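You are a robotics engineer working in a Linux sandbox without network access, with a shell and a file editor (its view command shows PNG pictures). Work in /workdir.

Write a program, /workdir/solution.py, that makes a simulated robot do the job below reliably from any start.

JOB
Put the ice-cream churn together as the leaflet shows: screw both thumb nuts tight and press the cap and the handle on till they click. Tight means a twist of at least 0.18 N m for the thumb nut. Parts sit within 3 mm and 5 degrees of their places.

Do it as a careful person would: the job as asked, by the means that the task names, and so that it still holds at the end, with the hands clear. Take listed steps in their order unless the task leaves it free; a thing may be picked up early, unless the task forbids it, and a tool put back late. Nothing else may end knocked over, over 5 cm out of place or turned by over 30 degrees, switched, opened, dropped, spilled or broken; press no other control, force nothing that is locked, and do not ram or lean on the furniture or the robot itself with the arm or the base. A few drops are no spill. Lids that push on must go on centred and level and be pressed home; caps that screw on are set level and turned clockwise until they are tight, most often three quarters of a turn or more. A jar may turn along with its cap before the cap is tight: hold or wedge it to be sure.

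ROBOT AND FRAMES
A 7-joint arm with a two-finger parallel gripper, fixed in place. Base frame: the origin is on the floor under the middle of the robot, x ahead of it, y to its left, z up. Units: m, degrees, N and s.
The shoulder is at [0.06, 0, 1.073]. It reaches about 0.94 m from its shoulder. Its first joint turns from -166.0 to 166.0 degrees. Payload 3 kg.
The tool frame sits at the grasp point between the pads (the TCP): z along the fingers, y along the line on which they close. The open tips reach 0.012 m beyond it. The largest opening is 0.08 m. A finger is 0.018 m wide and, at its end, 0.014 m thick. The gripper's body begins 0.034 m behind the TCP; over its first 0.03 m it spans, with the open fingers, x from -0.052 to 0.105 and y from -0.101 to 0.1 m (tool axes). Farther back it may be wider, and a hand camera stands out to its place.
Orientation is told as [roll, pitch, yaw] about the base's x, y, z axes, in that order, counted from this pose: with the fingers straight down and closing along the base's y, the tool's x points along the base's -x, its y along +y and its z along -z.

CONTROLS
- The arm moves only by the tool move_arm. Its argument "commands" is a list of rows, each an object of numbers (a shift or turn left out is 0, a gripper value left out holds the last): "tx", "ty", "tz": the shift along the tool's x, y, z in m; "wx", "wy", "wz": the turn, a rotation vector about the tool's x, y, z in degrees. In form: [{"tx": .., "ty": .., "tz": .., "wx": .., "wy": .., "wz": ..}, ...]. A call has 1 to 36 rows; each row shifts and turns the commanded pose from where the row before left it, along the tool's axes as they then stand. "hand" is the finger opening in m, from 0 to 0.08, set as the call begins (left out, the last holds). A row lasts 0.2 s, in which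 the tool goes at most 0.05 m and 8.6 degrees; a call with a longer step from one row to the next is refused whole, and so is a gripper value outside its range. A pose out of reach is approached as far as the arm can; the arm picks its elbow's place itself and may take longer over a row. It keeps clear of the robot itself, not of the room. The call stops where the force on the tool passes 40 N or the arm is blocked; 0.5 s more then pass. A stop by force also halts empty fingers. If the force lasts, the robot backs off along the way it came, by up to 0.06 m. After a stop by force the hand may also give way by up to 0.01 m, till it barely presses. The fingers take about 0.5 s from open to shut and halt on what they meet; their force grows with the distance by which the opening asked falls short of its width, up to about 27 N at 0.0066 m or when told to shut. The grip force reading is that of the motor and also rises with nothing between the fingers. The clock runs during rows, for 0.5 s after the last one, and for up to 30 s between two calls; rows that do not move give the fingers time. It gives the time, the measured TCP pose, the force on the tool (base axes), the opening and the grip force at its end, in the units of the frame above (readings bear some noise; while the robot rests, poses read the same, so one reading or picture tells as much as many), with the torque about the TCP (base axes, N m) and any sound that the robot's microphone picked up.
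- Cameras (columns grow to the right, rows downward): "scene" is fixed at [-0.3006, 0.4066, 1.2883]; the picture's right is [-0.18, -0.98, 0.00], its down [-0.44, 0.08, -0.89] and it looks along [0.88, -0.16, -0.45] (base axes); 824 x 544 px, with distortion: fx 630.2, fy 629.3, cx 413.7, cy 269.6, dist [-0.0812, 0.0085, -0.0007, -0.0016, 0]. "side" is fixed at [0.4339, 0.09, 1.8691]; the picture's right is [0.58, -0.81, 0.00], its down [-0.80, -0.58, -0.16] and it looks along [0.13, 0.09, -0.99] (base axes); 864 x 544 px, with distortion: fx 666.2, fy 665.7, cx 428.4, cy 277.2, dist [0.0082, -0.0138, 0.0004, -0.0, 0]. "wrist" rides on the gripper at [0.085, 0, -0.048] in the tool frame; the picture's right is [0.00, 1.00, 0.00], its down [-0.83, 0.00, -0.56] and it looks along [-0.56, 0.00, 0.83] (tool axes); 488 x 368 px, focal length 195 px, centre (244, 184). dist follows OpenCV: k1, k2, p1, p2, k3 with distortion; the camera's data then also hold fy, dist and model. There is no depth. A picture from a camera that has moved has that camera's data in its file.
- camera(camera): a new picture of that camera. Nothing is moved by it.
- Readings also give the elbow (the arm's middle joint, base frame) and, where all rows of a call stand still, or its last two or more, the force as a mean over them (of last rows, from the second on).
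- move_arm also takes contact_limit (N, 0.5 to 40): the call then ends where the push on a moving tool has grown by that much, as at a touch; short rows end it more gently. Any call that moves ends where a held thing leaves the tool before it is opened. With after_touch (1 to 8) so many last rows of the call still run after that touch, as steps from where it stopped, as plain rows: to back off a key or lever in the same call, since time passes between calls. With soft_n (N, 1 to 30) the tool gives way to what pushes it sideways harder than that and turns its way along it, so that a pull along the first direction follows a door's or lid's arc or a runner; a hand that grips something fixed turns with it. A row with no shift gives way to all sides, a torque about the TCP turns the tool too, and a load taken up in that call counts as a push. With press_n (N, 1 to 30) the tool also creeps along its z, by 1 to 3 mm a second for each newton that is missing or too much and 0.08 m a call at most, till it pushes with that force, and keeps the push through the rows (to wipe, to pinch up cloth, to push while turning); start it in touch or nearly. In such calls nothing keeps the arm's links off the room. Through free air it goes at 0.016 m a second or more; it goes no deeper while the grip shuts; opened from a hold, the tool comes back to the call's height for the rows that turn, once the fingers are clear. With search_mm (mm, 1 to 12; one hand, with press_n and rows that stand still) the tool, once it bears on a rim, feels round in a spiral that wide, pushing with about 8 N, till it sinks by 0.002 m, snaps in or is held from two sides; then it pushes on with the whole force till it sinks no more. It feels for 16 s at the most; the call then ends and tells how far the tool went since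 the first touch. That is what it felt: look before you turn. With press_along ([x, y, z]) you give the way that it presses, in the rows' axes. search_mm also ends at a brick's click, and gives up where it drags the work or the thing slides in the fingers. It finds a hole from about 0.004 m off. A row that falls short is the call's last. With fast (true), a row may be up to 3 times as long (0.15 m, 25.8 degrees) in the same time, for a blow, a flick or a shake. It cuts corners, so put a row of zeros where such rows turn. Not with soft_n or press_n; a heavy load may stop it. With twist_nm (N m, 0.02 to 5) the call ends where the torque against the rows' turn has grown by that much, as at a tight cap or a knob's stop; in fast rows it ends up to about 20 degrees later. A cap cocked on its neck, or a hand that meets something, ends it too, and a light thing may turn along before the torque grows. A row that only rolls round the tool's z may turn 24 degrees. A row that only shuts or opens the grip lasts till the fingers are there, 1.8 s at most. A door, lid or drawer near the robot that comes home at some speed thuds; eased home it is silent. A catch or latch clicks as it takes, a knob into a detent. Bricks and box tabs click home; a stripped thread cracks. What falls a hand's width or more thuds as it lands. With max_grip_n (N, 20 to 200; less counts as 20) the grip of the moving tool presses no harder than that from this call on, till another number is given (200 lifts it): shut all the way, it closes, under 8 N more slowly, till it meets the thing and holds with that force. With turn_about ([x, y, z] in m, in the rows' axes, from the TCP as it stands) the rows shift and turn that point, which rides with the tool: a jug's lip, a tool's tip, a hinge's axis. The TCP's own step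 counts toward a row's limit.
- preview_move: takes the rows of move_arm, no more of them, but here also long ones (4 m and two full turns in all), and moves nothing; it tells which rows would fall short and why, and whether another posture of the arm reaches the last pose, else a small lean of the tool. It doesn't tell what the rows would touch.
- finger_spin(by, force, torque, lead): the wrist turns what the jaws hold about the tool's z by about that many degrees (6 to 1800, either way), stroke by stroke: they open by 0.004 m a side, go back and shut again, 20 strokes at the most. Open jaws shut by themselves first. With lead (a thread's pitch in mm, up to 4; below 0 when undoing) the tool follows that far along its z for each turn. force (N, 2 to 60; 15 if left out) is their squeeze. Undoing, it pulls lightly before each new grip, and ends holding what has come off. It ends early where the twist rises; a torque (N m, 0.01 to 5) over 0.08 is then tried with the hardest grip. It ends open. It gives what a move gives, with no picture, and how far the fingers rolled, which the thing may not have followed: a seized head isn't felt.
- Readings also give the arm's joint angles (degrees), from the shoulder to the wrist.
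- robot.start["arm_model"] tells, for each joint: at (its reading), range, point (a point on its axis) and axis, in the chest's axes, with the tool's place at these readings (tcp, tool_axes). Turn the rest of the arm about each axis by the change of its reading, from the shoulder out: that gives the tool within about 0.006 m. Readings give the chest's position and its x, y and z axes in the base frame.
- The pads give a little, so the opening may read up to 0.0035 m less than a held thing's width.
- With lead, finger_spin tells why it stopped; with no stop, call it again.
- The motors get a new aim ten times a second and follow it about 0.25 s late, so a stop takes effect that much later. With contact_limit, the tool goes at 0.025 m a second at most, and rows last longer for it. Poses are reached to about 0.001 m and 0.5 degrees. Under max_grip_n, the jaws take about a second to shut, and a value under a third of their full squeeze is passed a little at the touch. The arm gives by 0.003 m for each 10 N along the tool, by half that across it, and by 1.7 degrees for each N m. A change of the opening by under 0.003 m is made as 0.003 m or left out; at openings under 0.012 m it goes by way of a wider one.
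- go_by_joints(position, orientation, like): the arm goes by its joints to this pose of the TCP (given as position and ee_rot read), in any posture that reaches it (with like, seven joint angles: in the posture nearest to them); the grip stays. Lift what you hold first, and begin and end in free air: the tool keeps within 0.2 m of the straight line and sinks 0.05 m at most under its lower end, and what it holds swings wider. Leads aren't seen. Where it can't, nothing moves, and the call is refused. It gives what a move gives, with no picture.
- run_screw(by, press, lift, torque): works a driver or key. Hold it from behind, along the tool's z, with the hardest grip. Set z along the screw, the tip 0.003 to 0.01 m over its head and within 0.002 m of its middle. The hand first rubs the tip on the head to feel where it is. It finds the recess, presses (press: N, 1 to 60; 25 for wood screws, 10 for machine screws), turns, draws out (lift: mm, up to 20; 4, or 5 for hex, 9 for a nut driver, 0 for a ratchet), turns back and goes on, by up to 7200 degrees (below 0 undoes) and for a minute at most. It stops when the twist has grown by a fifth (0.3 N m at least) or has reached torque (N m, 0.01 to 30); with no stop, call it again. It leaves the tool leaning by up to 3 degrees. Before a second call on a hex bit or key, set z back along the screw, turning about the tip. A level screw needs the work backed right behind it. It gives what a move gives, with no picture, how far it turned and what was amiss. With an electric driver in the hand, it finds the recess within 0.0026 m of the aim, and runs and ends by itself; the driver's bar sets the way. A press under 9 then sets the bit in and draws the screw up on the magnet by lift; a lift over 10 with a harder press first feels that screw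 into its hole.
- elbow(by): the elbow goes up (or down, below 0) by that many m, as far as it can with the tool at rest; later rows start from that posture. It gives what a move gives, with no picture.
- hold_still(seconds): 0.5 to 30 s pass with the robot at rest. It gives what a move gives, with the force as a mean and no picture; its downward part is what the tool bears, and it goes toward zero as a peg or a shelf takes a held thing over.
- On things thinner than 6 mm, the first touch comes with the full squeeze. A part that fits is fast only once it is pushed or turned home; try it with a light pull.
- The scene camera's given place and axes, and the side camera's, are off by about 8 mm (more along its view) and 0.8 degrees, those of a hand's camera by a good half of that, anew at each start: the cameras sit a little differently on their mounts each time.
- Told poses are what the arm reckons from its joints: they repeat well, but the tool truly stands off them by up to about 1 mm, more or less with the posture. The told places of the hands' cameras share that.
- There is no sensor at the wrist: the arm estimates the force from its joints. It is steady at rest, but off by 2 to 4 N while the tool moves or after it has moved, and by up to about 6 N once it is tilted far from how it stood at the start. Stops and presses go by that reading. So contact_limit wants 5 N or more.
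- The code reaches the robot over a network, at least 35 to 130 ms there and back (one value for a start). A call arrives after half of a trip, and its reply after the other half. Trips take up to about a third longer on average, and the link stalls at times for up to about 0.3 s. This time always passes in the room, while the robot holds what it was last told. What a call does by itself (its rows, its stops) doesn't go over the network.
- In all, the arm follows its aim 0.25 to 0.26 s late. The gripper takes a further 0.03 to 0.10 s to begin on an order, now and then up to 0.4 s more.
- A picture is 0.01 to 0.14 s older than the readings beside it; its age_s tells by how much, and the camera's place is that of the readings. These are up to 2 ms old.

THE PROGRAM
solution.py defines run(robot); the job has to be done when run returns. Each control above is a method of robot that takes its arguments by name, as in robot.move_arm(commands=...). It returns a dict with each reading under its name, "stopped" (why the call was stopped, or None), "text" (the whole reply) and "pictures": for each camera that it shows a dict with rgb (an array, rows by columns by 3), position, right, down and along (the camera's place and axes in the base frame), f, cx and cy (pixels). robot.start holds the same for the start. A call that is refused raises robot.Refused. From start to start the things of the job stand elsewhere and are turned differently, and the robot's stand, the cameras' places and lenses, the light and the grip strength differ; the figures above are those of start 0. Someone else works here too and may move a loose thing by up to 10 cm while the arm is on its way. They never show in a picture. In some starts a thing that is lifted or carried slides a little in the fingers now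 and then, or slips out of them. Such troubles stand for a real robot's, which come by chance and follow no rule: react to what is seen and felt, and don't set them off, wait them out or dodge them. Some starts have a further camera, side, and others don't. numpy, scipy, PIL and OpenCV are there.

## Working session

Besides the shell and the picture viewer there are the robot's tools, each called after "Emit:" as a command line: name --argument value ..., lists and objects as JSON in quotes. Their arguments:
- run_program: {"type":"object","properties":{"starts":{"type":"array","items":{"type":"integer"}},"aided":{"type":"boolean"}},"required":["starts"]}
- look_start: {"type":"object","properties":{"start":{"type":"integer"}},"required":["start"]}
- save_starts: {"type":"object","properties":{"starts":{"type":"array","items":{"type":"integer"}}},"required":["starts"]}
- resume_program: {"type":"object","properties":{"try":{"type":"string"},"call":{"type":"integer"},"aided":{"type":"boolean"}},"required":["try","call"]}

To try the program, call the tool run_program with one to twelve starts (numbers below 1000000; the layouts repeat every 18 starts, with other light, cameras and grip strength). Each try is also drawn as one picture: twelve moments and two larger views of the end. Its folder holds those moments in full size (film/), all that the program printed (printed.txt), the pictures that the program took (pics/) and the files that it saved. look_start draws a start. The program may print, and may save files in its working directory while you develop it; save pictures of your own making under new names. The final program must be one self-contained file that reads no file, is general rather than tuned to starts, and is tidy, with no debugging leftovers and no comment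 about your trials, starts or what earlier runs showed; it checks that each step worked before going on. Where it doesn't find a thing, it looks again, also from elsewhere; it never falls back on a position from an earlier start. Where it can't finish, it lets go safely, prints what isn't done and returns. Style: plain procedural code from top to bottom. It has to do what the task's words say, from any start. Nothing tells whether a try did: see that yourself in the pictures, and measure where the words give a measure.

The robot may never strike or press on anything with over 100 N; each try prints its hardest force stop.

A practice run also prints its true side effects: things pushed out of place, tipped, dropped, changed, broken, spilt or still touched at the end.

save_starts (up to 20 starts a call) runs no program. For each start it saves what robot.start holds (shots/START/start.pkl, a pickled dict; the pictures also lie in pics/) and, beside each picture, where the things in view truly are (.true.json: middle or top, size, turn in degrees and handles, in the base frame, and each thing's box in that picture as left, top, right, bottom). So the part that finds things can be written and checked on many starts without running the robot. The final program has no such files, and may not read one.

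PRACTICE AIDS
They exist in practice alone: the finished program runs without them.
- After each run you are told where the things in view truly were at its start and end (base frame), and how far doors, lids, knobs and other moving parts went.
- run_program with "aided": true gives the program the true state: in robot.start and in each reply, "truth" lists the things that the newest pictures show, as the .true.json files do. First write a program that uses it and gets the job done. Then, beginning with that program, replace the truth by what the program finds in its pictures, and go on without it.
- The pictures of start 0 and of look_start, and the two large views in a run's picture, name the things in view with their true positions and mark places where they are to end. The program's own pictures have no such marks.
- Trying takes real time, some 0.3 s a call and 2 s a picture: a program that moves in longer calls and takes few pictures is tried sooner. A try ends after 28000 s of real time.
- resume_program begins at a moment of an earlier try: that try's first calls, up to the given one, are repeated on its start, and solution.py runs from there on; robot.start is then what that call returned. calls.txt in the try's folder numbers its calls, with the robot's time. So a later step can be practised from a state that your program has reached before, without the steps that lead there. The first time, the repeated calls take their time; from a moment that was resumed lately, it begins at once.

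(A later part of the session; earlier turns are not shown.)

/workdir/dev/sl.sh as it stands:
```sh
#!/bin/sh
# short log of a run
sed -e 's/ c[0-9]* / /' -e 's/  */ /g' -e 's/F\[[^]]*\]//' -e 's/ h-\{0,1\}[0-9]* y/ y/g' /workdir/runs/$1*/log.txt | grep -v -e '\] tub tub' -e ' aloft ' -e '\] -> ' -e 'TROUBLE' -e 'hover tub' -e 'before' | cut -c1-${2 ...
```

Emit:
resume_program --try "037_start87" --call 311 --aided true

```text
start 87: the program ran to its end; ended at 992 s after 219 calls; force stops 0; side effects: none; picture: runs/042_start87/film.png
truly, at the start (base frame, m): churn tub middle [0.545, 0.43, 0.829], turned -41.0 degrees; churn can middle [0.281, 0.543, 0.806], turned 52.0 degrees; churn dasher middle [0.301, 0.673, 0.843], turned -38.0 degrees; can lid middle [0.161, 0.623, 0.762], turned 164.0 degrees; churn bridge middle [0.868, 0.326, 0.746], turned 125.0 degrees; white bush middle [0.778, 0.177, 0.76], turned -45.0 degrees; red crank middle [0.595, 0.159, 0.765], turned -171.0 degrees; thumb nut middle [0.752, 0.239, 0.758], turned -57.0 degrees; thumb nut middle [0.627, 0.052, 0.748], turned 55.0 degrees; shaft cap middle [0.742, 0.083, 0.758], turned 108.0 degrees; crank handle middle [0.79, 0.277, 0.762], turned -16.0 degrees
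truly, at the end (base frame, m): churn tub middle [0.539, 0.434, 0.829], turned -42.0 degrees; churn can middle [0.539, 0.435, 0.81], turned -62.0 degrees; churn dasher middle [0.538, 0.435, 0.851], turned -42.0 degrees; can lid middle [0.539, 0.435, 0.872], turned -172.0 degrees; churn bridge middle [0.538, 0.434, 0.898], turned 138.0 degrees; white bush middle [0.778, 0.177, 0.76], turned -45.0 degrees; red crank middle [0.595, 0.159, 0.765], turned -171.0 degrees; thumb nut middle [0.752, 0.239, 0.758], turned -57.0 degrees; thumb nut middle [0.627, 0.052, 0.748], turned 55.0 degrees; shaft cap middle [0.742, 0.083, 0.758], turned 108.0 degrees; crank handle middle [0.79, 0.277, 0.762], turned -16.0 degrees; leaflet middle [0.789, 0.648, 0.873], turned -41.0 degrees; crank board middle [0.707, 0.205, 0.75], turned -45.0 degrees; dasher board middle [0.29, 0.586, 0.752], turned -38.0 degrees
```

```bash
cd /workdir; sh dev/sl.sh 042 190 | head -50; cat dev/t_mc.py
```

```text
[593 p2] measured bridge 0.59 [868.3 327.7 739.2] t0.1 y-55.3 | err [ 0.3 1.7 -0.8] true t0 y125.0
[593 p2] off seat bridge [ 323.4 -104. -152. ] 0.12 -14.53
[593 p2] restanding 
[593 p2] plan bridge drag 0 [846. 378.4 770.1] t135.0 y75.0 -> [768.1 423.4 770.1] t135.0 y75.0
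[636 p2] touched [-5.2 -6.2 -2.9]  w0.0 ['out of reach, approached as far as the arm can: row 13 (row 13: the arm is stretched; short by 0.003 m and 0.0 degrees)']
[643 p2] dragged [-78.8 37.7 -3.3]  w0.0 ['the forearm leant on something, up to 25 N']
[671 p5] measured bridge 0.22 [796.6 365.7 755.5] t83.4 y-51.1 | err [-8.1 -4.1 10.2] true t0 y129.0
[671 p5] searched bridge 0.55 [800.3 367.9 739.4] t0.0 y-51.1 | err [ 0.3 1.9 -0.6] true t0 y129.0
[671 p5] off seat bridge [ 255.4 -63.8 -151.7] 0.01 -10.32
[671 p5] restanding 
[671 p5] plan bridge drag 0 [785.5 370.9 769.4] t165.0 y90.0 -> [756. 376.1 769.4] t165.0 y90.0
[712 p5] touched [ 0.3 -0.1 -3.8]  w0.0 stopped in row 9: the force on the tool changed by as much as was aske 
[715 p5] dragged [-28.5 5.5 -3.7]  w0.0 
[735 p8] measured bridge 0.56 [783.8 372.2 739.4] t0.2 y-51.2 | err [-0.2 1.2 -0.6] true t0 y129.0
[735 p8] off seat bridge [ 238.9 -59.5 -151.7] 0.21 -10.50
[735 p8] restanding 
[735 p8] plan bridge 12.00 [761.1 399.7 755.3] t175.0 y-11.2 -> [281.8 576.1 765. ] t175.0 y-0.0 [34.3 -0. 19. ] goal tilt 0
[760 p9] carry: the hand was stopped: stopped in row 16: the force on the tool changed by as much as was asked; the commanded pose now lies on the row's line, as far along as the tool got  w
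bridge: the hand was stopped: stopped in row 16: the force on the tool changed by as much as was asked; the commanded pose now lies on the row's line, as far along as the tool got; trying ag
[779 p12] measured bridge 0.56 [784. 372.6 739.4] t0.1 y-51.2 | err [ 0. 1.6 -0.6] true t0 y129.0
[800 p15] off seat bridge [ 244.3 -62.8 -151.7] 0.11 -9.84
[800 p15] restanding 
[800 p15] plan bridge 8.40 [770.2 389.2 755.3] t170.1 y-36.1 -> [296. 576.1 764.9] t170.0 y-0.0 [18.5 -0. 19.4] goal tilt 0
[823 p16] shut [ 0.7 -0.8 -1.2]  w37.8 ['the forearm leant on something, up to 9 N']
[827 p17] refit [0.62, 0.62, 0.67, 0.65, 0.65] | err [-0.9 1.8 0.5] true t1 y143.0
[827 p17] in hand 0.64 slid -0.0 swung -0.0 w37.8 believed | err [-0.9 1.8 0.5] true t1 y143.0
[837 p18] in hand 0.49 slid 1.3 swung -0.2 w37.8 believed | err [-1.9 1.5 0.4] true t3 y-180.0
[844 p18] lowered 0 [0.4 0.2 2.1]  w37.8 stopped in row 32: the force on the tool changed by as much as was ask 
[866 p21] measured bridge 0.53 [319.2 576.3 749.5] t0.2 y-0.0 | err [-0.8 1.3 -0.5] true t0 y-180.0
[866 p21] off seat bridge [-220.6 140.9 -141.6] 0.25 41.28
[866 p21] plan bridge 2.30 [354.2 576.3 762.6] t179.8 y180.0 -> [566.1 412.3 904.1] t180.0 y138.7 [35. 0. 13.] goal tilt 0
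[886 p22] shut [-0.2 -0.1 0.5]  w37.8 
[890 p23] in hand 0.45 slid -0.6 swung 0.1 w37.8 believed | err [-0.5 0.9 -0.8] true t0 y-180.0
[897 p24] in hand 0.56 slid 0.1 swung -0.3 w37.8 believed | err [-0.1 1. -0.5] true t0 y139.0
[907 p24] lowered 0 [-0.7 -0.3 23.2]  w37.8 stopped in row 7: the force on the tool changed by as much as was aske 
[908 p25] in hand 0.56 slid -0.2 swung -1.4 w37.8 believed | err [0.2 1. 1.4] true t2 y139.0
[912 p25] lowered 1 [ 1. -0.3 24.1]  w37.8 stopped in row 7: the force on the tool changed by as much as was aske 
[913 p26] in hand 0.65 slid 0.1 swung -1.6 w37.8 believed | err [-0.3 1.1 1.2] true t2 y139.0
[918 p26] lowered 2 [ 0.8 0.3 24. ]  w37.8 stopped in row 8: the force on the tool changed by as much as was aske 
[918 p27] in hand 0.64 slid 0.1 swung -1.5 w37.8 believed | err [-0.4 0.7 1.1] true t2 y139.0
[923 p27] lowered 3 [ 0. 0.3 24.2]  w37.8 stopped in row 8: the force on the tool changed by as much as was aske 
[924 p28] in hand 0.61 slid -0.1 swung -1.5 w37.8 believed | err [-0.2 0.8 0.4] true t2 y139.0
[927 p28] lowered 4 [-0.2 0.5 24.5]  w37.8 stopped in row 6: the force on the tool changed by as much as was aske 
[928 p29] in hand 0.59 slid -0.4 swung -1.5 w37.8 believed | err [-0.3 0.9 0.7] true t2 y139.0
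[933 p29] lowered 5 [-0.7 -0.5 22.7]  w37.8 stopped in row 8: the force on the tool changed by as much as was aske 
[934 p30] in hand 0.69 slid 0.0 swung -1.8 w37.8 believed | err [0.1 1. 1. ] true t2 y139.0
[938 p30] lowered 6 [ 0.3 -1.7 23.1]  w37.8 stopped in row 6: the force on the tool changed by as much as was aske 
[939 p31] in hand 0.65 slid 0.2 swung -1.8 w37.8 believed | err [0.2 0.8 0.6] true t2 y139.0
[942 p31] lowered 7 [ 1.5 -0.1 24. ]  w37.8 stopped in row 6: the force on the tool changed by as much as was aske 
[944 p32] in hand 0.61 slid -0.1 swung -1.6 w37.8 believed | err [0.2 0.3 1.1] true t2 y139.0
# t_mc.py seed n kinds...: random landing poses -> is there a chain of plans?
from lib import *
from t_lie import top
ST=dict(can=[90],dasher=[89,-89],lid=[180],bridge=[0,90,90],crank=[180,90,-90],nut=[0,90,180],bush=[0,80,180],cap=[90,180],handle=[86])
runs=sorted(glob.glob('/workdir/runs/023_start*'))
def setup(seed,name):
    R=np.random.default_rng(seed); d=runs[R.integers(len(runs))]; S=pickle.load(open(d+'/state_survey.pkl','rb'))
    for k,v in S.items():
        if k!='FITTED': globals()[k].clear(); globals()[k].update(v)
    FITTED.clear(); DEAD_ENDS.clear(); SET_ASIDE.clear(); kind=kind_of(name)
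    for n in SEATS:
        if n==name: break
        WORLD[n]=seat_of(n); FITTED.append(n)
    a,b=middle_of(name),WORLD['tub'][:3,3]; pts=obstacles(name)
    while True:
        spot=a+(b-a)*R.uniform(.1,1)+R.normal(0,.06,3); spot[2]=floor_under(spot[None])[0]; tilt=R.choice(ST[kind])
        T=resting(kind,about(UP,R.uniform(0,360))@about(Y if SHAPES[kind]['round'] else X,tilt),spot)
        if may_lie_at(name,spot[None])[0] and room_gap(cloud_of(name,T)).min()>-.002 and cdist(cloud_of(name,T)[::3],near(pts,spot,.3)).min()>.003: break
    WORLD[name]=T; return tilt
def d2(T): return '%.0f'%(angle(-T[:3,2],UP)*np.sign(T[2,0]))
def chain(name):
    kind, seat, rise = kind_of(name), seat_of(name), SEATS[name][3] * MM; o=''
    if kind == "nut": seat = shifted(seat, THREAD * UP)
    spins = range(0, 360, 30) if SHAPES[kind]["round"] else (0, 180) if kind == "bridge" else (0,)
    for k in range(7):
        plan = plan_move(name, grip_options(name,GRIPS[kind],STEEPEST[kind]), 0.04, [[spun(seat, spin) for spin in spins]], rise)
        if plan: return True,o+' D%.0f(%s>%s)'%(plan['cost'],d2(plan['take']),d2(plan['goal']@inv(plan['grip'])))
        DEAD_ENDS.setdefault(name,[]).append(WORLD[name]); plan=plan_restanding(name,0.04); who=name
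        if not plan:
            for who in loose_near(name):
                if who=='dasher' or who in SET_ASIDE: continue
                SET_ASIDE.add(who); plan=plan_restanding(who,.04)
                if plan: o+=' aside '+who; break
        if not plan:
            sh=plan_shove(name)
            if sh: d=(sh[1]-sh[0])[:3,3]; WORLD[name]=shifted(WORLD[name],d-.012*unit(d)); o+=' shove%.0f'%(norm(d)*1000); continue
        if not plan: return False,o+' NONE'
        G=plan['goal']; t=angle(G[:3,2],UP); o+=' R%.0f(w%.0f %s>%s t%.0f)'%(plan['cost'],plan['width']*1000,d2(plan['take']),d2(G@inv(plan['grip'])),t)
        if t<(80 if kind_of(who) in('lid','bridge') else 20) and who!='dasher':
            m=apply(G,SHAPES[kind_of(who)]['middle']); m[2]=floor_under(m[None])[0]; G=resting(kind_of(who),swing(G[:3,2],UP)@G[:3,:3],m)
        WORLD[who]=G
    return False,o+' LOOP'
if __name__=='__main__':
    s0,n=int(sys.argv[1]),int(sys.argv[2])
    for name in sys.argv[3:]:
        bad=0; t0=time.time()
        for seed in range(s0,s0+n):
            tilt=setup(seed,name); rel=apply(inv(WORLD['tub']),middle_of(name)); ok,o=chain(name); bad+=not ok
            if not ok or os.environ.get('ALL'): print(name,seed,'t%d'%tilt,(rel[:2]*1000).round(),o,flush=True)
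        print('==',name,'bad',bad,'of',n,'%.0fs'%(time.time()-t0),flush=True)
```

```bash
cd /workdir; ls; cat build.sh; wc -l src/*; ls dev; ls runs 2>/dev/null | tail
```

```text
build.sh
dev
pics
runs
shots
solution.py
src
start0
tab.py
v
#!/bin/sh
# build.sh            -> clean solution.py (lines ending in #D are dropped)
# build.sh FILES...   -> solution.py with the #D lines and the dev files
cd /workdir
if [ $# -eq 0 ]; then cat src/*.py | grep -v '#D$' > solution.py; else cat src/*.py "$@" > solution.py; fi
python3 -c "import ast;ast.parse(open('/workdir/solution.py').read())"
   83 src/a_geom.py
  109 src/b_parts.py
  231 src/c_vision.py
  126 src/d_arm.py
  118 src/e_clear.py
  125 src/f_travel.py
  383 src/g_find.py
  304 src/h_plan.py
  214 src/i_look.py
  392 src/j_steps.py
 2085 total
ba.py
base.py
dbg.py
drop.py
e1.py
e2.py
e3.py
e4.py
eng.py
ev.py
g1.py
g2.py
g3.py
h.py
hand.pkl
kin.py
lib.py
mounts.pkl
ortho.py
pv.py
sheet.py
sl.sh
src_031
t_aloft.py
t_b.py
t_cal.py
t_close.py
t_col.py
t_dbg.py
t_dbg2.py
t_find.py
t_grip.py
t_grip2.py
t_hand.py
t_hand2.py
t_hand3.py
t_ik.py
t_leaf.py
t_lie.py
t_lie2.py
t_lk.py
t_mc.py
t_mc2.py
t_plan.py
t_rec.py
t_show.py
t_time.py
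t_tr.py
t_trav.py
t_x.py
trav.pkl
x0.py
x1.py
x2.py
x3.py
x4.py
x5.py
x6.py
x7.py
x8.py
037_start74
037_start78
037_start81
037_start85
037_start87
038_start85
039_start85
040_start74
041_start87
042_start87
```

```bash
cd /workdir; cat src/a_geom.py src/b_parts.py src/c_vision.py
```

```text
"""Assemble the ice-cream churn in the leaflet's order.

Every part is measured by fitting its shape to the edges in the hand camera's pictures.
A part that lies on its side is stood up first. Each step is checked before the next one.
Poses are 4 x 4 matrices in the base frame; a part's origin is the middle of its underside.
"""
from functools import cache
from itertools import product

import cv2
import numpy as np
from numpy.linalg import inv, norm
from scipy.optimize import least_squares
from scipy.spatial import cKDTree
from scipy.spatial.distance import cdist
from scipy.spatial.transform import Rotation

MM = 0.001
X, Y, UP = np.eye(3)
FINGERS_DOWN = np.diag([-1.0, 1.0, -1.0])


class Trouble(Exception):
    """A step did not go as planned."""


# ---------------------------------------------------------------- geometry

def unit(v):
    v = np.asarray(v, float)
    return v / np.maximum(norm(v, axis=-1, keepdims=True), 1e-12)


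def turn(rotvec):
    return cv2.Rodrigues(np.asarray(rotvec, float))[0]


def rotvec_of(R):
    return cv2.Rodrigues(R)[0].ravel()


def about(axis, degrees):
    return turn(unit(axis) * np.radians(degrees))


def pose(R=np.eye(3), p=(0, 0, 0)):
    T = np.zeros((4, 4))
    T[:3, :3], T[:3, 3], T[3, 3] = R, p, 1
    return T


def shifted(T, step):
    return pose(T[:3, :3], T[:3, 3] + step)


def apply(T, points):
    return np.asarray(points) @ T[:3, :3].T + T[:3, 3]


def angle(a, b):
    return float(np.degrees(np.arccos(np.clip(unit(a) @ unit(b), -1, 1))))


def heading(v):
    return float(np.degrees(np.arctan2(v[1], v[0])))


def wrap(degrees, period=360):
    return (degrees + period / 2) % period - period / 2


def swing(a, b):
    """The shortest turn that takes direction a to direction b."""
    axis = np.cross(a, b)
    if norm(axis) < 1e-9:
        axis = np.cross(a, [0.6, 0.8, 0.01])
    return about(axis, angle(a, b))


def hand_axes(yaw, lean=0.0):
    """Tool axes with the camera looking toward yaw; a positive lean lifts the camera."""
    return about(UP, yaw) @ about(Y, lean) @ FINGERS_DOWN


# ---------------------------------------------------------------- shapes (given in mm)

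def lathe(profile, x=0.0, cut=False):
    """A body of revolution from its (radius, height) corners; with cut it is a hole."""
    corners = np.array(profile, float) * MM
    floor = corners[:, 1].min() - MM
    cells = np.round((corners - [0, floor]) * 1e4).astype(np.int32)
    grid = np.zeros(cells.max(0)[::-1] + 12, np.uint8)
    cv2.fillPoly(grid, [cells], 1)
    grid = (cv2.dilate if cut else cv2.erode)(grid, np.ones((5, 5), np.uint8))
    return dict(corners=corners, at=X * x * MM, grid=grid > 0, floor=floor, cut=cut)


def rod(radius, z0, z1, x=0.0, cut=False):
    return lathe([(0, z0), (radius, z0), (radius, z1), (0, z1)], x, cut)


def block(x0, x1, y, z0, z1, cut=False):
    return dict(low=np.array([x0, -y, z0]) * MM, high=np.array([x1, y, z1]) * MM, cut=cut)


def inside(solids, points):
    hit = np.zeros(points.shape[:-1], bool)
    for s in solids:
        if "grid" in s:
            rows, columns = s["grid"].shape
            i = np.clip((points[..., 2] - s["floor"]) * 1e4, 0, rows - 1)
            j = np.minimum(np.hypot(points[..., 0] - s["at"][0], points[..., 1]) * 1e4, columns - 1)
            here = s["grid"][i.astype(int), j.astype(int)]
        else:
            skin = (-0.2 if s["cut"] else 0.2) * MM
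            here = ((points > s["low"] + skin) & (points < s["high"] - skin)).all(-1)
        hit = hit & ~here if s["cut"] else hit | here
    return hit


def circle(radius, z, count):
    a = np.linspace(0, 2 * np.pi, count, endpoint=False)
    return np.c_[radius * np.cos(a), radius * np.sin(a), np.full(count, z)]


def lattice(low, high, gap):
    ticks = [np.linspace(a, b, int(np.ceil((b - a) / gap)) + 1) for a, b in zip(low, high)]
    return np.stack(np.meshgrid(*ticks, indexing="ij"), -1).reshape(-1, len(ticks))


def surface(solids, gap):
    """Points all over the outside of the solids."""
    points = []
    for s in solids:
        if s["cut"]:
            continue
        if "grid" in s:
            for a, b in zip(s["corners"], np.roll(s["corners"], -1, 0)):
                for r, z in np.linspace(a, b, int(norm(b - a) / gap) + 1, endpoint=False):
                    points.append(circle(r, z, int(2 * np.pi * r / gap) + 1) + s["at"])
        else:
            p = lattice(s["low"], s["high"], gap)
            points.append(p[(np.isclose(p, s["low"]) | np.isclose(p, s["high"])).any(1)])
    return np.vstack(points)


def shape(solids, gap=3, is_round=False):
    cloud = surface(solids, gap * MM)
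    low, high = cloud.min(0), cloud.max(0)
    return dict(solids=solids, cloud=cloud, bulk=cloud, middle=(low + high) / 2,
                size=norm(high - low), low=low, high=high, round=is_round)


def board(half_width, peg_x, peg_y, peg_radius, peg_height):
    """A board; its top counts as floor, so only its upper edge and its peg are obstacles."""
    part = shape([block(-half_width, half_width, 129.6, 0, 9.8)], 3)
    edge = part["cloud"][np.isclose(abs(part["cloud"]), part["high"]) @ [1, 1, 2] > 2]
    foot = np.array([peg_x, peg_y, 10]) * MM
    peg = surface([rod(peg_radius, 0, peg_height)], 3 * MM) + foot
    return dict(part, bulk=np.vstack([edge, peg]), foot=foot)


STUD_X = 98 * MM
PIN_X = 61 * MM
SHAPES = {
    "tub": shape([lathe([(0, 0), (79, 0), (86.8, 110), (75.9, 110), (68.7, 14), (0, 14)]),
                  lathe([(49, 14), (56.4, 14), (56.4, 21), (49, 21)]),
                  block(86.7, 109.2, 13.1, 71, 151.7), rod(3.9, 151.7, 177.2, 98),
                  block(-109.2, -86.7, 13.1, 71, 151.7), rod(3.9, 151.7, 177.2, -98)], 5),
    "can": shape([lathe([(0, 0), (48, 0), (48, 112), (45.4, 112), (45.4, 4), (0, 4)])], 5, True),
    "dasher": shape([rod(5.9, 0, 156), block(-3.9, 3.9, 3.9, 156, 176), rod(3.5, 176, 185),
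                     block(34.7, 42.2, 2.6, 17, 93), block(-42.2, -34.7, 2.6, 17, 93)]),
    "lid": shape([lathe([(6.5, 8), (49, 8), (49, 0), (52.4, 0), (52.4, 7.6), (51, 12), (15.9, 12),
                         (15.9, 29), (6.5, 29)])], 4, True),
    "bridge": shape([block(-112.8, 112.8, 18.8, 0, 12), rod(9.6, 0, 12, cut=True),
                     rod(4.5, 0, 12, 98, cut=True), rod(4.5, 0, 12, -98, cut=True)], 4),
    "nut": shape([lathe([(4.1, 0), (8.1, 0), (8.1, 5.4), (13.8, 5.4), (13.8, 16), (4.1, 16)])],
                 2.5, True),
    "bush": shape([lathe([(6.5, 0), (8.1, 0), (9.3, 2.5), (9.3, 10.4), (14, 10.4), (14, 21),
                          (6.5, 21)])], 2.5, True),
    "crank": shape([block(-11.8, 11.8, 11.8, 0, 18), block(11.8, 70.6, 7.8, 0, 9.6),
                    rod(4.3, 9.6, 29.6, 61), block(-4.2, 4.2, 4.2, 0, 18, cut=True)]),
    "cap": shape([lathe([(3.8, 0), (9.6, 0), (9.6, 14), (5, 17), (0, 17), (0, 10), (3.8, 10)])],
                 2.5, True),
    "handle": shape([lathe([(4.6, 0), (9.1, 0), (13.3, 37.8), (7.8, 43.8), (0, 43.8), (0, 20),
                            (4.6, 20)])], 2.5, True),
    "wide board": board(119.7, 70, -30, 4, 10),
    "narrow board": board(109.7, -45, 75, 11, 14),
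    "leaflet": shape([block(-219, 219, 1, 0, 327)], 8),
    "bench": shape([block(-600, 600, 400, -1, 0)], 100),
}


# ---------------------------------------------------------------- fitting shapes to pictures

MOUNT = {"error": np.eye(4)}


def make_view(picture, tool, width):
    """A picture with what is needed to measure in it."""
    told = pose(np.c_[picture["right"], picture["down"], picture["along"]], picture["position"])
    lab = cv2.cvtColor(picture["rgb"].astype(np.float32) / 255, cv2.COLOR_RGB2Lab)
    r, g, b = cv2.split(np.log(cv2.GaussianBlur(np.float32(picture["rgb"]), (0, 0), 0.6) + 8))
    view = dict(told=told, tool=tool, width=width, rgb=picture["rgb"], f=picture["f"],
                tints=np.dstack([r - g, b - g, g]),
                centre=np.array([picture["cx"], picture["cy"]]) - 0.5,
                lab=cv2.GaussianBlur(lab * np.float32([2, 2.5, 2.5]), (0, 0), 0.5))
    return mounted(view)


def mounted(view):
    """Set the view's camera on its measured mount, and mask the hand in the picture."""
    view["T"] = view["told"] @ MOUNT["error"]
    free = np.ones(view["rgb"].shape[:2], np.uint8)
    for low, high in hand_boxes(view["width"])[:FINGER_BOXES + 1]:
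        corners = lattice(low - MM, high + MM, 1.0)
        corners[:, 2] = np.maximum(corners[:, 2], -0.045)
        outline = cv2.convexHull(np.int32(project(view, apply(view["tool"], corners))))
        cv2.fillConvexPoly(free, outline, 0)
    view["free"] = free > 0
    return view


def project(view, points):
    local = (points - view["T"][:3, 3]) @ view["T"][:3, :3]
    return local[..., :2] / np.maximum(local[..., 2:], 5 * MM) * view["f"] + view["centre"]


def rays(view, pixels):
    flat = (np.asarray(pixels, float) - view["centre"]) / view["f"]
    return unit(np.c_[flat, np.ones(len(flat))] @ view["T"][:3, :3].T)


def in_sight(view, pixels):
    rows, columns = view["free"].shape
    ok = (pixels > 3).all(-1) & (pixels[..., 0] < columns - 4) & (pixels[..., 1] < rows - 4)
    ok[ok] = view["free"][pixels[ok][:, 1].astype(int), pixels[ok][:, 0].astype(int)]
    return ok


def sample(image, pixels, border=cv2.BORDER_REPLICATE):
    return cv2.remap(image, pixels.astype(np.float32), None, cv2.INTER_CUBIC, borderMode=border)


def contour(solids, eye, gap):
    """Points and directions along the solids' creases, and their outlines as seen from eye."""
    points, directions, lines = [], [], []
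    for s in solids:
        if "grid" in s:
            ex, ey, ez = eye - s["at"]
            for (r0, z0), (r1, z1) in zip(s["corners"], np.roll(s["corners"], -1, 0)):
                if r0 > 0:
                    ring = circle(r0, z0, max(8, int(2 * np.pi * r0 / gap)))
                    points.append(ring + s["at"])
                    directions.append(np.c_[-ring[:, 1], ring[:, 0], 0 * ring[:, 2]] / r0)
                if z0 == z1 or r0 + r1 == 0 or s["cut"]:
                    continue
                graze = (r0 + (r1 - r0) * (ez - z0) / (z1 - z0)) / (np.hypot(ex, ey) + 1e-9)
                for side in (1, -1) if abs(graze) < 1 else ():
                    a = np.arctan2(ey, ex) + side * np.arccos(graze)
                    out = np.array([np.cos(a), np.sin(a), 0])
                    lines.append((s["at"] + r0 * out + z0 * UP, s["at"] + r1 * out + z1 * UP))
        else:
            for k in range(3):
                for bits in range(8):
                    upper = np.array([bits & 1, bits & 2, bits & 4], bool)
                    if not upper[k]:
                        a = np.where(upper, s["high"], s["low"])
                        lines.append((a, np.where(np.arange(3) == k, s["high"], a)))
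    for a, b in lines:
        n = int(norm(b - a) / gap + 0.5)
        points.append(a + np.outer((np.arange(n) + 0.5) / max(n, 1), b - a))
        directions.append(np.tile(unit(b - a), (n, 1)))
    return np.vstack(points), np.vstack(directions)


def hidden(kind, T, points, eye):
    """Which points the part at T hides from the eye."""
    part = SHAPES[kind]
    points, eye = apply(inv(T), points) - part["middle"], apply(inv(T), eye) - part["middle"]
    way = unit(eye - points)
    nearest = -(points * way).sum(1)
    half = np.sqrt(np.maximum(part["size"] ** 2 / 4 - (points ** 2).sum(1) + nearest ** 2, 0))
    first, last = np.maximum(nearest - half, 0), nearest + half
    near = last > first
    steps = np.linspace(first[near], last[near], int(min(part["size"] / MM, 130)), axis=1)
    result = np.zeros(len(points), bool)
    result[near] = inside(part["solids"], (points + part["middle"])[near, None]
                          + way[near, None] * steps[..., None]).any(1)
    return result


def seen_edges(kind, T, view, others):
    """The part's edge points that the view shows, in the part's own frame."""
    eye = view["T"][:3, 3]
    distance = norm(eye - apply(T, SHAPES[kind]["middle"]))
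    gap = max(2.5 * distance / view["f"], SHAPES[kind]["size"] / 70)
    points, directions = contour(SHAPES[kind]["solids"], apply(inv(T), eye), gap)
    world = apply(T, points)
    ok = in_sight(view, project(view, world))
    for other, where in [(kind, T), *others]:
        ok[ok] = ~hidden(other, where, world[ok], eye)
    return points[ok], directions[ok]


def find_edges(view, points, directions, T, span):
    """For each edge point: how far across it the picture's edge lies, and how clear that is."""
    world = apply(T, points)
    pixels = project(view, world)
    along = unit(project(view, world + 0.1 * MM * directions @ T[:3, :3].T) - pixels)
    across = np.c_[along[:, 1], -along[:, 0]]
    ticks = np.arange(-span - 1.5, span + 1.51, 0.5)
    line = pixels[:, None] + ticks[:, None] * across[:, None]
    colours = sum(sample(view["lab"], line + k * along[:, None]) for k in (-1, 0, 1)) / 3
    slope = norm(colours[:, 2:] - colours[:, :-2], axis=2)
    before, here, after, ticks = slope[:, :-2], slope[:, 1:-1], slope[:, 2:], ticks[2:-2]
    clear = (here >= after) * (here > before) * (here > 2.5) * here / (here + 10)
    best = np.arange(len(here)), (clear * np.exp(-0.5 * (ticks / (0.6 * span)) ** 2)).argmax(1)
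    bend = np.minimum(before[best] - 2 * here[best] + after[best], -1e-6)
    offset = (ticks[best[1]] + 0.25 * (before[best] - after[best]) / bend) * (clear[best] > 0)
    local = (world - view["T"][:3, 3]) @ view["T"][:3, :3]
    gain = np.c_[across, -(across * local[:, :2]).sum(1) / local[:, 2]] * view["f"] / local[:, 2:]
    return world, gain @ view["T"][:3, :3].T, offset, clear[best]


def robust_step(J, offset, weight, span, damping, bias=0.0):
    step = np.zeros(J.shape[1])
    for _ in range(4):
        k = weight / (1 + ((offset - J @ step) / (0.25 * span)) ** 2)
        step = np.linalg.solve(J.T @ (k[:, None] * J) + np.diag(damping), J.T @ (k * offset) - bias)
    return step


ANY_WAY = np.eye(6)
UPRIGHT = np.eye(6)[[0, 1, 2, 5]]
SLIDING = np.eye(6)[[0, 1, 5]]


def fit(kind, T, views, spans=(6, 4, 2.5, 1.5, 1.5), freedom=ANY_WAY, others=(), along=None):
    """Move the part's pose till its edges lie on those in the views; gives pose and score.

    The rows of freedom are the shifts and turns (about the part's middle) that are allowed.
    With along, the score counts the edges by how well they show a shift in that direction.
    """
    damping = freedom ** 2 @ [1e4, 1e4, 1e4, 2, 2, 2]
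    for span in spans:
        edges = [(view, *seen_edges(kind, T, view, others)) for view in views]
        edges = [e for e in edges if len(e[1])]
        if sum(len(e[1]) for e in edges) < 12:
            return T, 0.0
        for _ in range(3):
            found = [find_edges(*e, T, span) for e in edges]
            world, gain, offset, weight = map(np.concatenate, zip(*found))
            middle = apply(T, SHAPES[kind]["middle"])
            J = np.c_[gain, np.cross(world - middle, gain)] @ freedom.T
            step = robust_step(J, offset, weight, span, damping) @ freedom
            R = turn(step[3:])
            T = pose(R, middle + step[:3] - R @ middle) @ T
    telling = None if along is None else abs(gain @ along) + 1
    return T, float(np.average(weight * np.exp(-0.5 * (offset / 0.7) ** 2), weights=telling))


# ---------------------------------------------------------------- the camera's mount

def matched_features(views):
    """Pairs of pixels that show the same spot in two views."""
    sift = cv2.SIFT_create(contrastThreshold=0.015, enable_precise_upscale=True)
    features = []
    for view in views:
        mask = cv2.erode(np.uint8(view["free"]), np.ones((41, 41), np.uint8))
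        keys, codes = sift.detectAndCompute(cv2.cvtColor(view["rgb"], cv2.COLOR_RGB2GRAY), mask)
        if len(keys) > 10:
            features.append((view, np.array([k.pt for k in keys]), codes))
    pairs = []
    for i, (a, spots_a, codes_a) in enumerate(features):
        for b, spots_b, codes_b in features[:i]:
            good = [m for m, n in cv2.BFMatcher().knnMatch(codes_a, codes_b, k=2)
                    if m.distance < 0.72 * n.distance]
            if len(good) > 5 and norm(a["T"][:3, 3] - b["T"][:3, 3]) > 0.03:
                pairs.append((a, b, spots_a[[m.queryIdx for m in good]],
                              spots_b[[m.trainIdx for m in good]]))
    return pairs


def ray_gaps(a, b, spots_a, spots_b):
    """By how many pixels the rays through matched spots miss each other."""
    u, v, base = rays(a, spots_a), rays(b, spots_b), unit(b["T"][:3, 3] - a["T"][:3, 3])
    scale = np.hypot(norm(np.cross(base, u), axis=1), norm(np.cross(base, v), axis=1))
    return a["f"] * (np.cross(u, v) @ base) / scale


def mount_from_features(views, pairs):
    def gaps(x):
        MOUNT["error"] = pose(turn(x[3:]), x[:3])
        for view in views:
            view["T"] = view["told"] @ MOUNT["error"]
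        return np.concatenate([ray_gaps(*pair) for pair in pairs])

    x = np.zeros(6)
    for scale in (3.0, 1.0, 0.3):
        x = least_squares(gaps, x, loss="cauchy", f_scale=scale, x_scale=[MM] * 3 + [3 * MM] * 3).x
    return int((abs(gaps(x)) < 0.7).sum())


def mount_from_tub(views, T):
    """Refine the mount and the tub's pose together; gives that pose."""
    for span in (3, 2, 1.5, 1.5, 1.5):
        blocks = []
        for view in views:
            points, directions = seen_edges("tub", T, view, ())
            if len(points):
                world, gain, offset, weight = find_edges(view, points, directions, T, span)
                R, eye = view["T"][:3, :3], view["T"][:3, 3]
                J = np.c_[gain, np.cross(world - T[:3, 3], gain)[:, 2],
                          -gain @ R, -np.cross(world - eye, gain) @ R]
                blocks.append((J, offset, weight))
        step = robust_step(*map(np.concatenate, zip(*blocks)), span, np.full(10, 100.0))
        T = pose(turn(UP * step[3]) @ T[:3, :3], T[:3, 3] + step[:3])
        MOUNT["error"] = MOUNT["error"] @ pose(turn(step[7:]), step[4:7])
        for view in views:
            mounted(view)
    return T
```

```bash
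cd /workdir; cat src/d_arm.py src/e_clear.py src/f_travel.py
```

```text
# ---------------------------------------------------------------- the arm

ARM = {}
NOW = {}
HEARD = []


def note(reply):
    R = Rotation.from_euler("xyz", reply["ee_rot"], degrees=True).as_matrix() @ FINGERS_DOWN
    NOW.update(tool=pose(R, reply["position"]), joints=np.array(reply["joint angles"]),
               width=reply["gripper_width"], reply=reply)
    HEARD.extend(line for line in reply["text"].splitlines() if line.startswith("heard"))
    return reply


def learn_arm(start):
    model = start["arm_model"]
    chest = pose(np.array(start["chest axes"]).T, start["chest position"])
    ARM.update(at=np.array(model["at"]), range=np.array(model["range"]),
               point=apply(chest, model["point"]), axis=unit(model["axis"]) @ chest[:3, :3].T,
               tool=chest @ pose(np.array(model["tool_axes"]).T, model["tcp"]))
    note(start)


def forward(joints):
    """The tool's pose, and a point and the axis of each joint."""
    T, points, axes = np.eye(4), [], []
    for p, a, change in zip(ARM["point"], ARM["axis"], np.radians(joints - ARM["at"])):
        R = turn(a * change)
        points.append(apply(T, p))
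        axes.append(T[:3, :3] @ a)
        T = T @ pose(R, p - R @ p)
    return T @ ARM["tool"], np.array(points), np.array(axes)


def solve(T, joints, settle=0.0):
    """Joint angles near the given ones that reach T, or None; settle draws the elbow upward."""
    q = np.array(joints, float)
    low, high = ARM["range"].T
    for i in range(50):
        F, points, axes = forward(q)
        error = np.hstack([T[:3, 3] - F[:3, 3], 0.3 * rotvec_of(T[:3, :3] @ F[:3, :3].T)])
        J = np.hstack([np.cross(axes, F[:3, 3] - points), 0.3 * axes]).T
        back = J.T @ inv(J @ J.T + 1e-4 * np.eye(6))
        pull = -np.radians(q) * [0, 0, settle, 0, 0, 0, 0] * (i < 20)
        step = np.degrees(back @ error + pull - back @ J @ pull)
        q = np.clip(q + step * min(1, 20 / max(abs(step).max(), 1e-9)), low + 6, high - 6)
        if abs(step).max() < 0.05:
            break
    return q if norm(error) < 1 * MM else None


def bearing(point):
    return heading(point - ARM["point"][0])


def strain(joints):
    """How awkward a posture is; 0 for an easy one."""
    low, high = ARM["range"].T
    ends = np.maximum(20 - np.minimum(joints - low, high - joints), 0).sum()
    return (ends + 3 * max(joints[3] - 152, 0) + max(45 - joints[3], 0)
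            + max(abs(joints[2]) - 15, 0) + max(abs(joints[4]) - 50, 0) + max(25 - joints[5], 0)) / 20


def roll_for(T):
    """Roughly the angle of the last joint at the tool pose T."""
    middle = ARM["range"][6].mean()
    return middle + wrap(bearing(T[:3, 3]) - (heading(T[:3, 1]) - 90) - middle)


def too_far(T):
    """Whether the wrist would lie beyond the stretched arm at the tool pose T."""
    shoulder, elbow, wrist = ARM["point"][[1, 3, 5]]
    a, b = apply(inv(T), shoulder), apply(inv(ARM["tool"]), wrist)
    distance = np.hypot(norm(a[:2]) - norm(b[:2]), a[2] - b[2])
    return distance > norm(elbow - shoulder) + norm(wrist - elbow)


def posture(T):
    """An elbow-up posture for the tool pose T, or None."""
    if too_far(T):
        return None
    roll, middle = roll_for(T), ARM["range"][6].mean()
    rolls = [roll, 2 * middle - roll] if abs(roll - middle) > 120 else [roll]
    found = [solve(T, [bearing(T[:3, 3]), 20, 0, 110, 0, 50, r], settle=0.5) for r in rolls]
    return min((q for q in found if q is not None), key=strain, default=None)


def rows_to(T, step=0.04, degrees=8.0):
    """Rows for a straight way from the tool's pose to T; each makes up for the last's rounding."""
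    start = reached = NOW["tool"]
    spin = rotvec_of(start[:3, :3].T @ T[:3, :3])
    shift = T[:3, 3] - start[:3, 3]
    count = int(max(1, np.ceil(norm(shift) / step), np.ceil(np.degrees(norm(spin)) / degrees)))
    rows = []
    for k in np.arange(1, count + 1) / count:
        rest = inv(reached) @ pose(start[:3, :3] @ turn(spin * k), start[:3, 3] + shift * k)
        t = rest[:3, 3].round(4)
        w = np.degrees(rotvec_of(rest[:3, :3])).round(1)
        reached = reached @ pose(turn(np.radians(w)), t)
        rows.append(dict(zip(("tx", "ty", "tz", "wx", "wy", "wz"), [*t.tolist(), *w.tolist()])))
    return rows


def move(robot, T, step=0.04, degrees=8.0, **options):
    """Go straight to T; tells whether the way was free."""
    rows = rows_to(T, step, degrees)
    for i in range(0, len(rows), 36):
        if note(robot.move_arm(commands=rows[i:i + 36], **options))["stopped"]:
            return False
    return True


def by_joints(robot, T, joints):
    """Go to T by the joints, or where that is refused, by straight pieces along the same way."""
    rpy = Rotation.from_matrix(T[:3, :3] @ FINGERS_DOWN).as_euler("xyz", degrees=True)
    try:
        reply = robot.go_by_joints(position=T[:3, 3].tolist(), orientation=rpy.tolist(),
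                                   like=joints.tolist())
        return not note(reply)["stopped"]
    except robot.Refused:
        log("  REFUSED joints", NOW["joints"] / 1000, joints / 1000)  #D
        way = [forward(q)[0] for q in np.linspace(NOW["joints"], joints, 6)[1:-1]]
        return all(move(robot, tool) for tool in way + [T])



# ---------------------------------------------------------------- keeping clear

WORLD = {}
HELD = {}
ROOM = {"table": 0.74, "walls": []}
FINGER_BOXES = 6
CORNERS = lattice([0, 0, 0], [1, 1, 1], 1.0)
BOARDS = ("wide board", "narrow board")
SMALL = ("nut", "bush", "cap", "handle")


def kind_of(name):
    return name.rstrip(" 12")


def cloud_of(name, T=None):
    return apply(WORLD[name] if T is None else T, SHAPES[kind_of(name)]["bulk"])


def middle_of(name):
    return apply(WORLD[name], SHAPES[kind_of(name)]["middle"])


def obstacles(*skipped):
    """Points on everything but the skipped things and what the hand holds."""
    return np.vstack([cloud_of(name) for name in WORLD if name not in skipped and name not in HELD])


def near(points, centre, reach):
    return points[(points - centre) ** 2 @ np.ones(3) < reach ** 2]


@cache
def hand_boxes(width):
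    """The hand as boxes in the tool frame: fingers, palm, and what is mounted behind it."""
    w = width / MM / 2
    finger = [(9, w, w + 14, -9, 12), (10, w + 7, w + 21, -22, -9), (11, w + 12, w + 27, -35, -22)]
    boxes = [((-x, y0, z0), (x, y1, z1)) for x, y0, y1, z0, z1 in finger]
    boxes += [((-x, -y1, z0), (x, -y0, z1)) for x, y0, y1, z0, z1 in finger]
    boxes += [((-23, -103, -60), (23, 103, -35)), ((-32, -104, -112), (32, 116, -60)),
              ((-53, -25, -88), (-23, 25, -46)), ((72, -17, -92), (112, 17, -46)),
              ((23, -10, -105), (75, 10, -70)), ((-46, -80, -165), (75, 46, -108))]
    return np.array(boxes) * MM


def floor_under(points, margin=MM):
    """The height of the table or the board under each point."""
    height = np.full(points.shape[:-1], ROOM["table"])
    for board in BOARDS:
        if board in WORLD:
            top = SHAPES[board]["high"]
            over = (abs(apply(inv(WORLD[board]), points)[..., :2]) < top[:2] + margin).all(-1)
            height[over] = ROOM["table"] + top[2]
    return height


def room_gap(points):
    """How far each point is from the floor under it and from the walls."""
    gap = points[..., 2] - floor_under(points)
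    for spot, outward in ROOM["walls"]:
        gap = np.minimum(gap, (points - spot) @ outward - 10 * MM)
    return gap


def box_gaps(boxes, T, points):
    """The distance from each box (given in the frame T) to the nearest point, up to 3 cm."""
    local = T[:3, :3].T @ (points - T[:3, 3]).T
    low, high = np.float32(boxes[:, 0, :, None]), np.float32(boxes[:, 1, :, None])
    close = (local > low.min(0) - 0.03) & (local < high.max(0) + 0.03)
    local = np.float32(local.compress(close[0] & close[1] & close[2], 1))
    squares = np.maximum(abs(local - (low + high) / 2) - (high - low) / 2, 0) ** 2
    return np.sqrt((squares[:, 0] + squares[:, 1] + squares[:, 2]).min(1, initial=0.03 ** 2))


def hand_gap(tool, width, points, first=0):
    """The room round the hand (from its first box on); behind the fingers 3 mm don't count."""
    boxes = hand_boxes(width)
    corners = boxes[:, :1] + CORNERS * (boxes[:, 1:] - boxes[:, :1])
    gaps = room_gap(apply(tool, corners)).min(1)
    if gaps[first:].min() > 0:
        gaps = np.minimum(gaps, box_gaps(boxes, tool, points))
    gaps[FINGER_BOXES:] -= 3 * MM
    return gaps[first:].min()


def part_gap(name, T, points):
    """The room round the named part at T."""
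    part = SHAPES[kind_of(name)]
    local = apply(inv(T), near(points, apply(T, part["middle"]), part["size"] / 2 + 0.03))
    if part["round"]:
        local[:, 0], local[:, 1] = np.hypot(local[:, 0], local[:, 1]), 0
    return min(box_gaps(np.array([[part["low"], part["high"]]]), np.eye(4), local)[0],
               room_gap(apply(T, part["cloud"][::5])).min())


def arm_gap(joints, points):
    """The room round the forearm and the wrist."""
    _, origins, axes = forward(joints)
    forearm = np.linspace(origins[3], origins[5], 7)
    forearm += np.outer([0, 0, 0.03, 0.05, 0.06, 0.07, 0.075], axes[5])
    balls = np.vstack([forearm, origins[5], origins[6] - 0.11 * axes[6]])
    return min(cdist(points[::5], balls).min(initial=1.0), room_gap(balls).min()) - 0.055


def between(A, B, gap=0.01):
    """Poses along the straight way from A to B."""
    spin = rotvec_of(A[:3, :3].T @ B[:3, :3])
    shift = B[:3, 3] - A[:3, 3]
    count = int((norm(shift) + 0.12 * norm(spin)) / gap) + 2
    return [pose(A[:3, :3] @ turn(spin * k), A[:3, 3] + k * shift) for k in np.linspace(0, 1, count)]


def way_gap(tools, points):
    """The least room round the hand and its load at the tool poses."""
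    return min([hand_gap(T, NOW["width"], points) for T in tools]
               + [part_gap(name, T @ grip, points) for T in tools for name, grip in HELD.items()])


# ---------------------------------------------------------------- getting about and looking

EYE = np.array([0.085, 0, -0.048])


def back(tool, distance):
    return shifted(tool, -distance * tool[:3, 2])


def joint_way_is_clear(start, end, points):
    steps = np.linspace(start, end, int(abs(end - start).max() / 3) + 3)
    for joints in steps[np.argsort(abs(np.linspace(-1, 1, len(steps))))]:
        if way_gap([forward(joints)[0]], points) < 0.02 or arm_gap(joints, points) < 0.01:
            return False
    return True


def exits(tool):
    """(cost, pose) of the places over the tool's where a way across the bench may begin or end."""
    toward = unit((ROOM["middle"] - tool[:3, 3]) * [1, 1, 0])
    slants = [UP, UP + toward / 2, UP + toward, -tool[:3, 2], *circle(0.7, 1, 6)]
    return [(0, tool)] + [(lift * norm(slant) + 0.05 * norm(slant[:2]), shifted(tool, lift * slant))
                          for lift in (0.04, 0.08, 0.13, 0.2, 0.28, 0.38) for slant in slants]


def travel(robot, goal):
    """Bring the tool to goal: straight where that is free, else up, across and down."""
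    points, here = obstacles(), NOW["tool"]
    joints = posture(goal)
    if joints is None or way_gap([goal], points) < 2 * MM:
        raise Trouble("a pose is out of reach")
    if abs(joints - NOW["joints"]).max() < 25 and way_gap(between(here, goal), points) > 0.01:
        return go(robot, goal)
    ends = exits(here), exits(goal)

    @cache
    def joints_at(side, index):
        tool, T = ends[side][0][1], ends[side][index][1]
        least = min(way_gap([tool], points) - MM, 5 * MM)
        if way_gap([T], points) < 0.02 or way_gap(between(tool, T, 0.015), points) < least:
            return None
        return posture(T) if side else solve(T, NOW["joints"])

    pairs = product(range(len(ends[0])), repeat=2)
    for i, j in sorted(pairs, key=lambda pair: ends[0][pair[0]][0] + ends[1][pair[1]][0]):
        start, end = joints_at(0, i), joints_at(1, j)
        if start is not None and end is not None and joint_way_is_clear(start, end, points):
            if i:
                go(robot, ends[0][i][1])
            if not by_joints(robot, ends[1][j][1], end):
                raise Trouble("the arm was stopped on its way")
            return go(robot, goal)
    raise Trouble("no free way was found")


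def go(robot, goal, step=0.03, **options):
    """Go straight to goal; a stop before it is a trouble."""
    if not move(robot, goal, step, **options) and norm((NOW["tool"] - goal)[:3, 3]) > 1.5 * MM:
        raise Trouble("the hand was stopped: %s" % NOW["reply"]["stopped"])


def set_hand(robot, width):
    note(robot.move_arm(commands=[{}], hand=float(width)))


def snap(robot):
    note(robot.hold_still(seconds=0.5))
    picture = robot.camera(camera="wrist")["pictures"]["wrist"]
    return make_view(picture, NOW["tool"], NOW["width"])


def fits_arm(tool, points):
    """The strain of reaching the tool pose, or None where the arm can't."""
    joints = posture(tool)
    if joints is None or not 30 < joints[3] < 163:
        return None
    gap = arm_gap(joints, points)
    return strain(joints) + max(0.02 - gap, 0) * 200 if gap > 2 * MM else None


def screened(eye, point, points):
    """Whether any of the points stands between the eye and the point."""
    way = unit(eye - point)
    along = (points - point) @ way
    across = norm(points - point - np.outer(along, way), axis=1)
    return bool(((along > 0.02) & (along < norm(eye - point)) & (across < 0.012)).any())


def look_at(robot, point, distance, earlier=(), subject=""):
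    """A view of the point from a free pose, and from another side than the earlier views."""
    points, screens = obstacles(), obstacles(subject)
    sides = [unit(view["T"][:3, 3] - point) for view in earlier]
    options = []
    for more in (0, 0.04, 0.09, 0.16):
        for lean in (0, -15, 15, 30, 45):
            for yaw in range(0, 360, 30):
                tool = back(pose(hand_axes(yaw, lean), point), distance + more)
                side = apply(tool, EYE) - point
                alike = sum(max(50 - angle(side, other), 0) for other in sides)
                turning = abs(wrap(yaw + 90 - heading(NOW["tool"][:3, 1])))
                options.append((20 * more + abs(lean) / 30 + alike / 10 + turning / 200, tool))
    best, least = None, np.inf
    for cost, tool in sorted(options, key=lambda option: option[0]):
        if cost >= least:
            break
        if way_gap([tool], points) > 0.02:
            effort = fits_arm(tool, points)
            if effort is not None:
                cost += effort + 4 * screened(apply(tool, EYE), point, screens)
                if cost < least:
                    best, least = tool, cost
    if best is None:
        raise Trouble("there is no place to look from")
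    travel(robot, best)
    return snap(robot)


def neighbours(name, T):
    """The things that may hide the named one at T, as (kind, pose)."""
    middle = apply(T, SHAPES[kind_of(name)]["middle"])
    return [(kind_of(other), WORLD[other]) for other in WORLD
            if other not in (name, "leaflet", *BOARDS, *HELD)
            and norm(middle_of(other) - middle) < 0.04 + 1.2 * SHAPES[kind_of(other)]["size"]]
```

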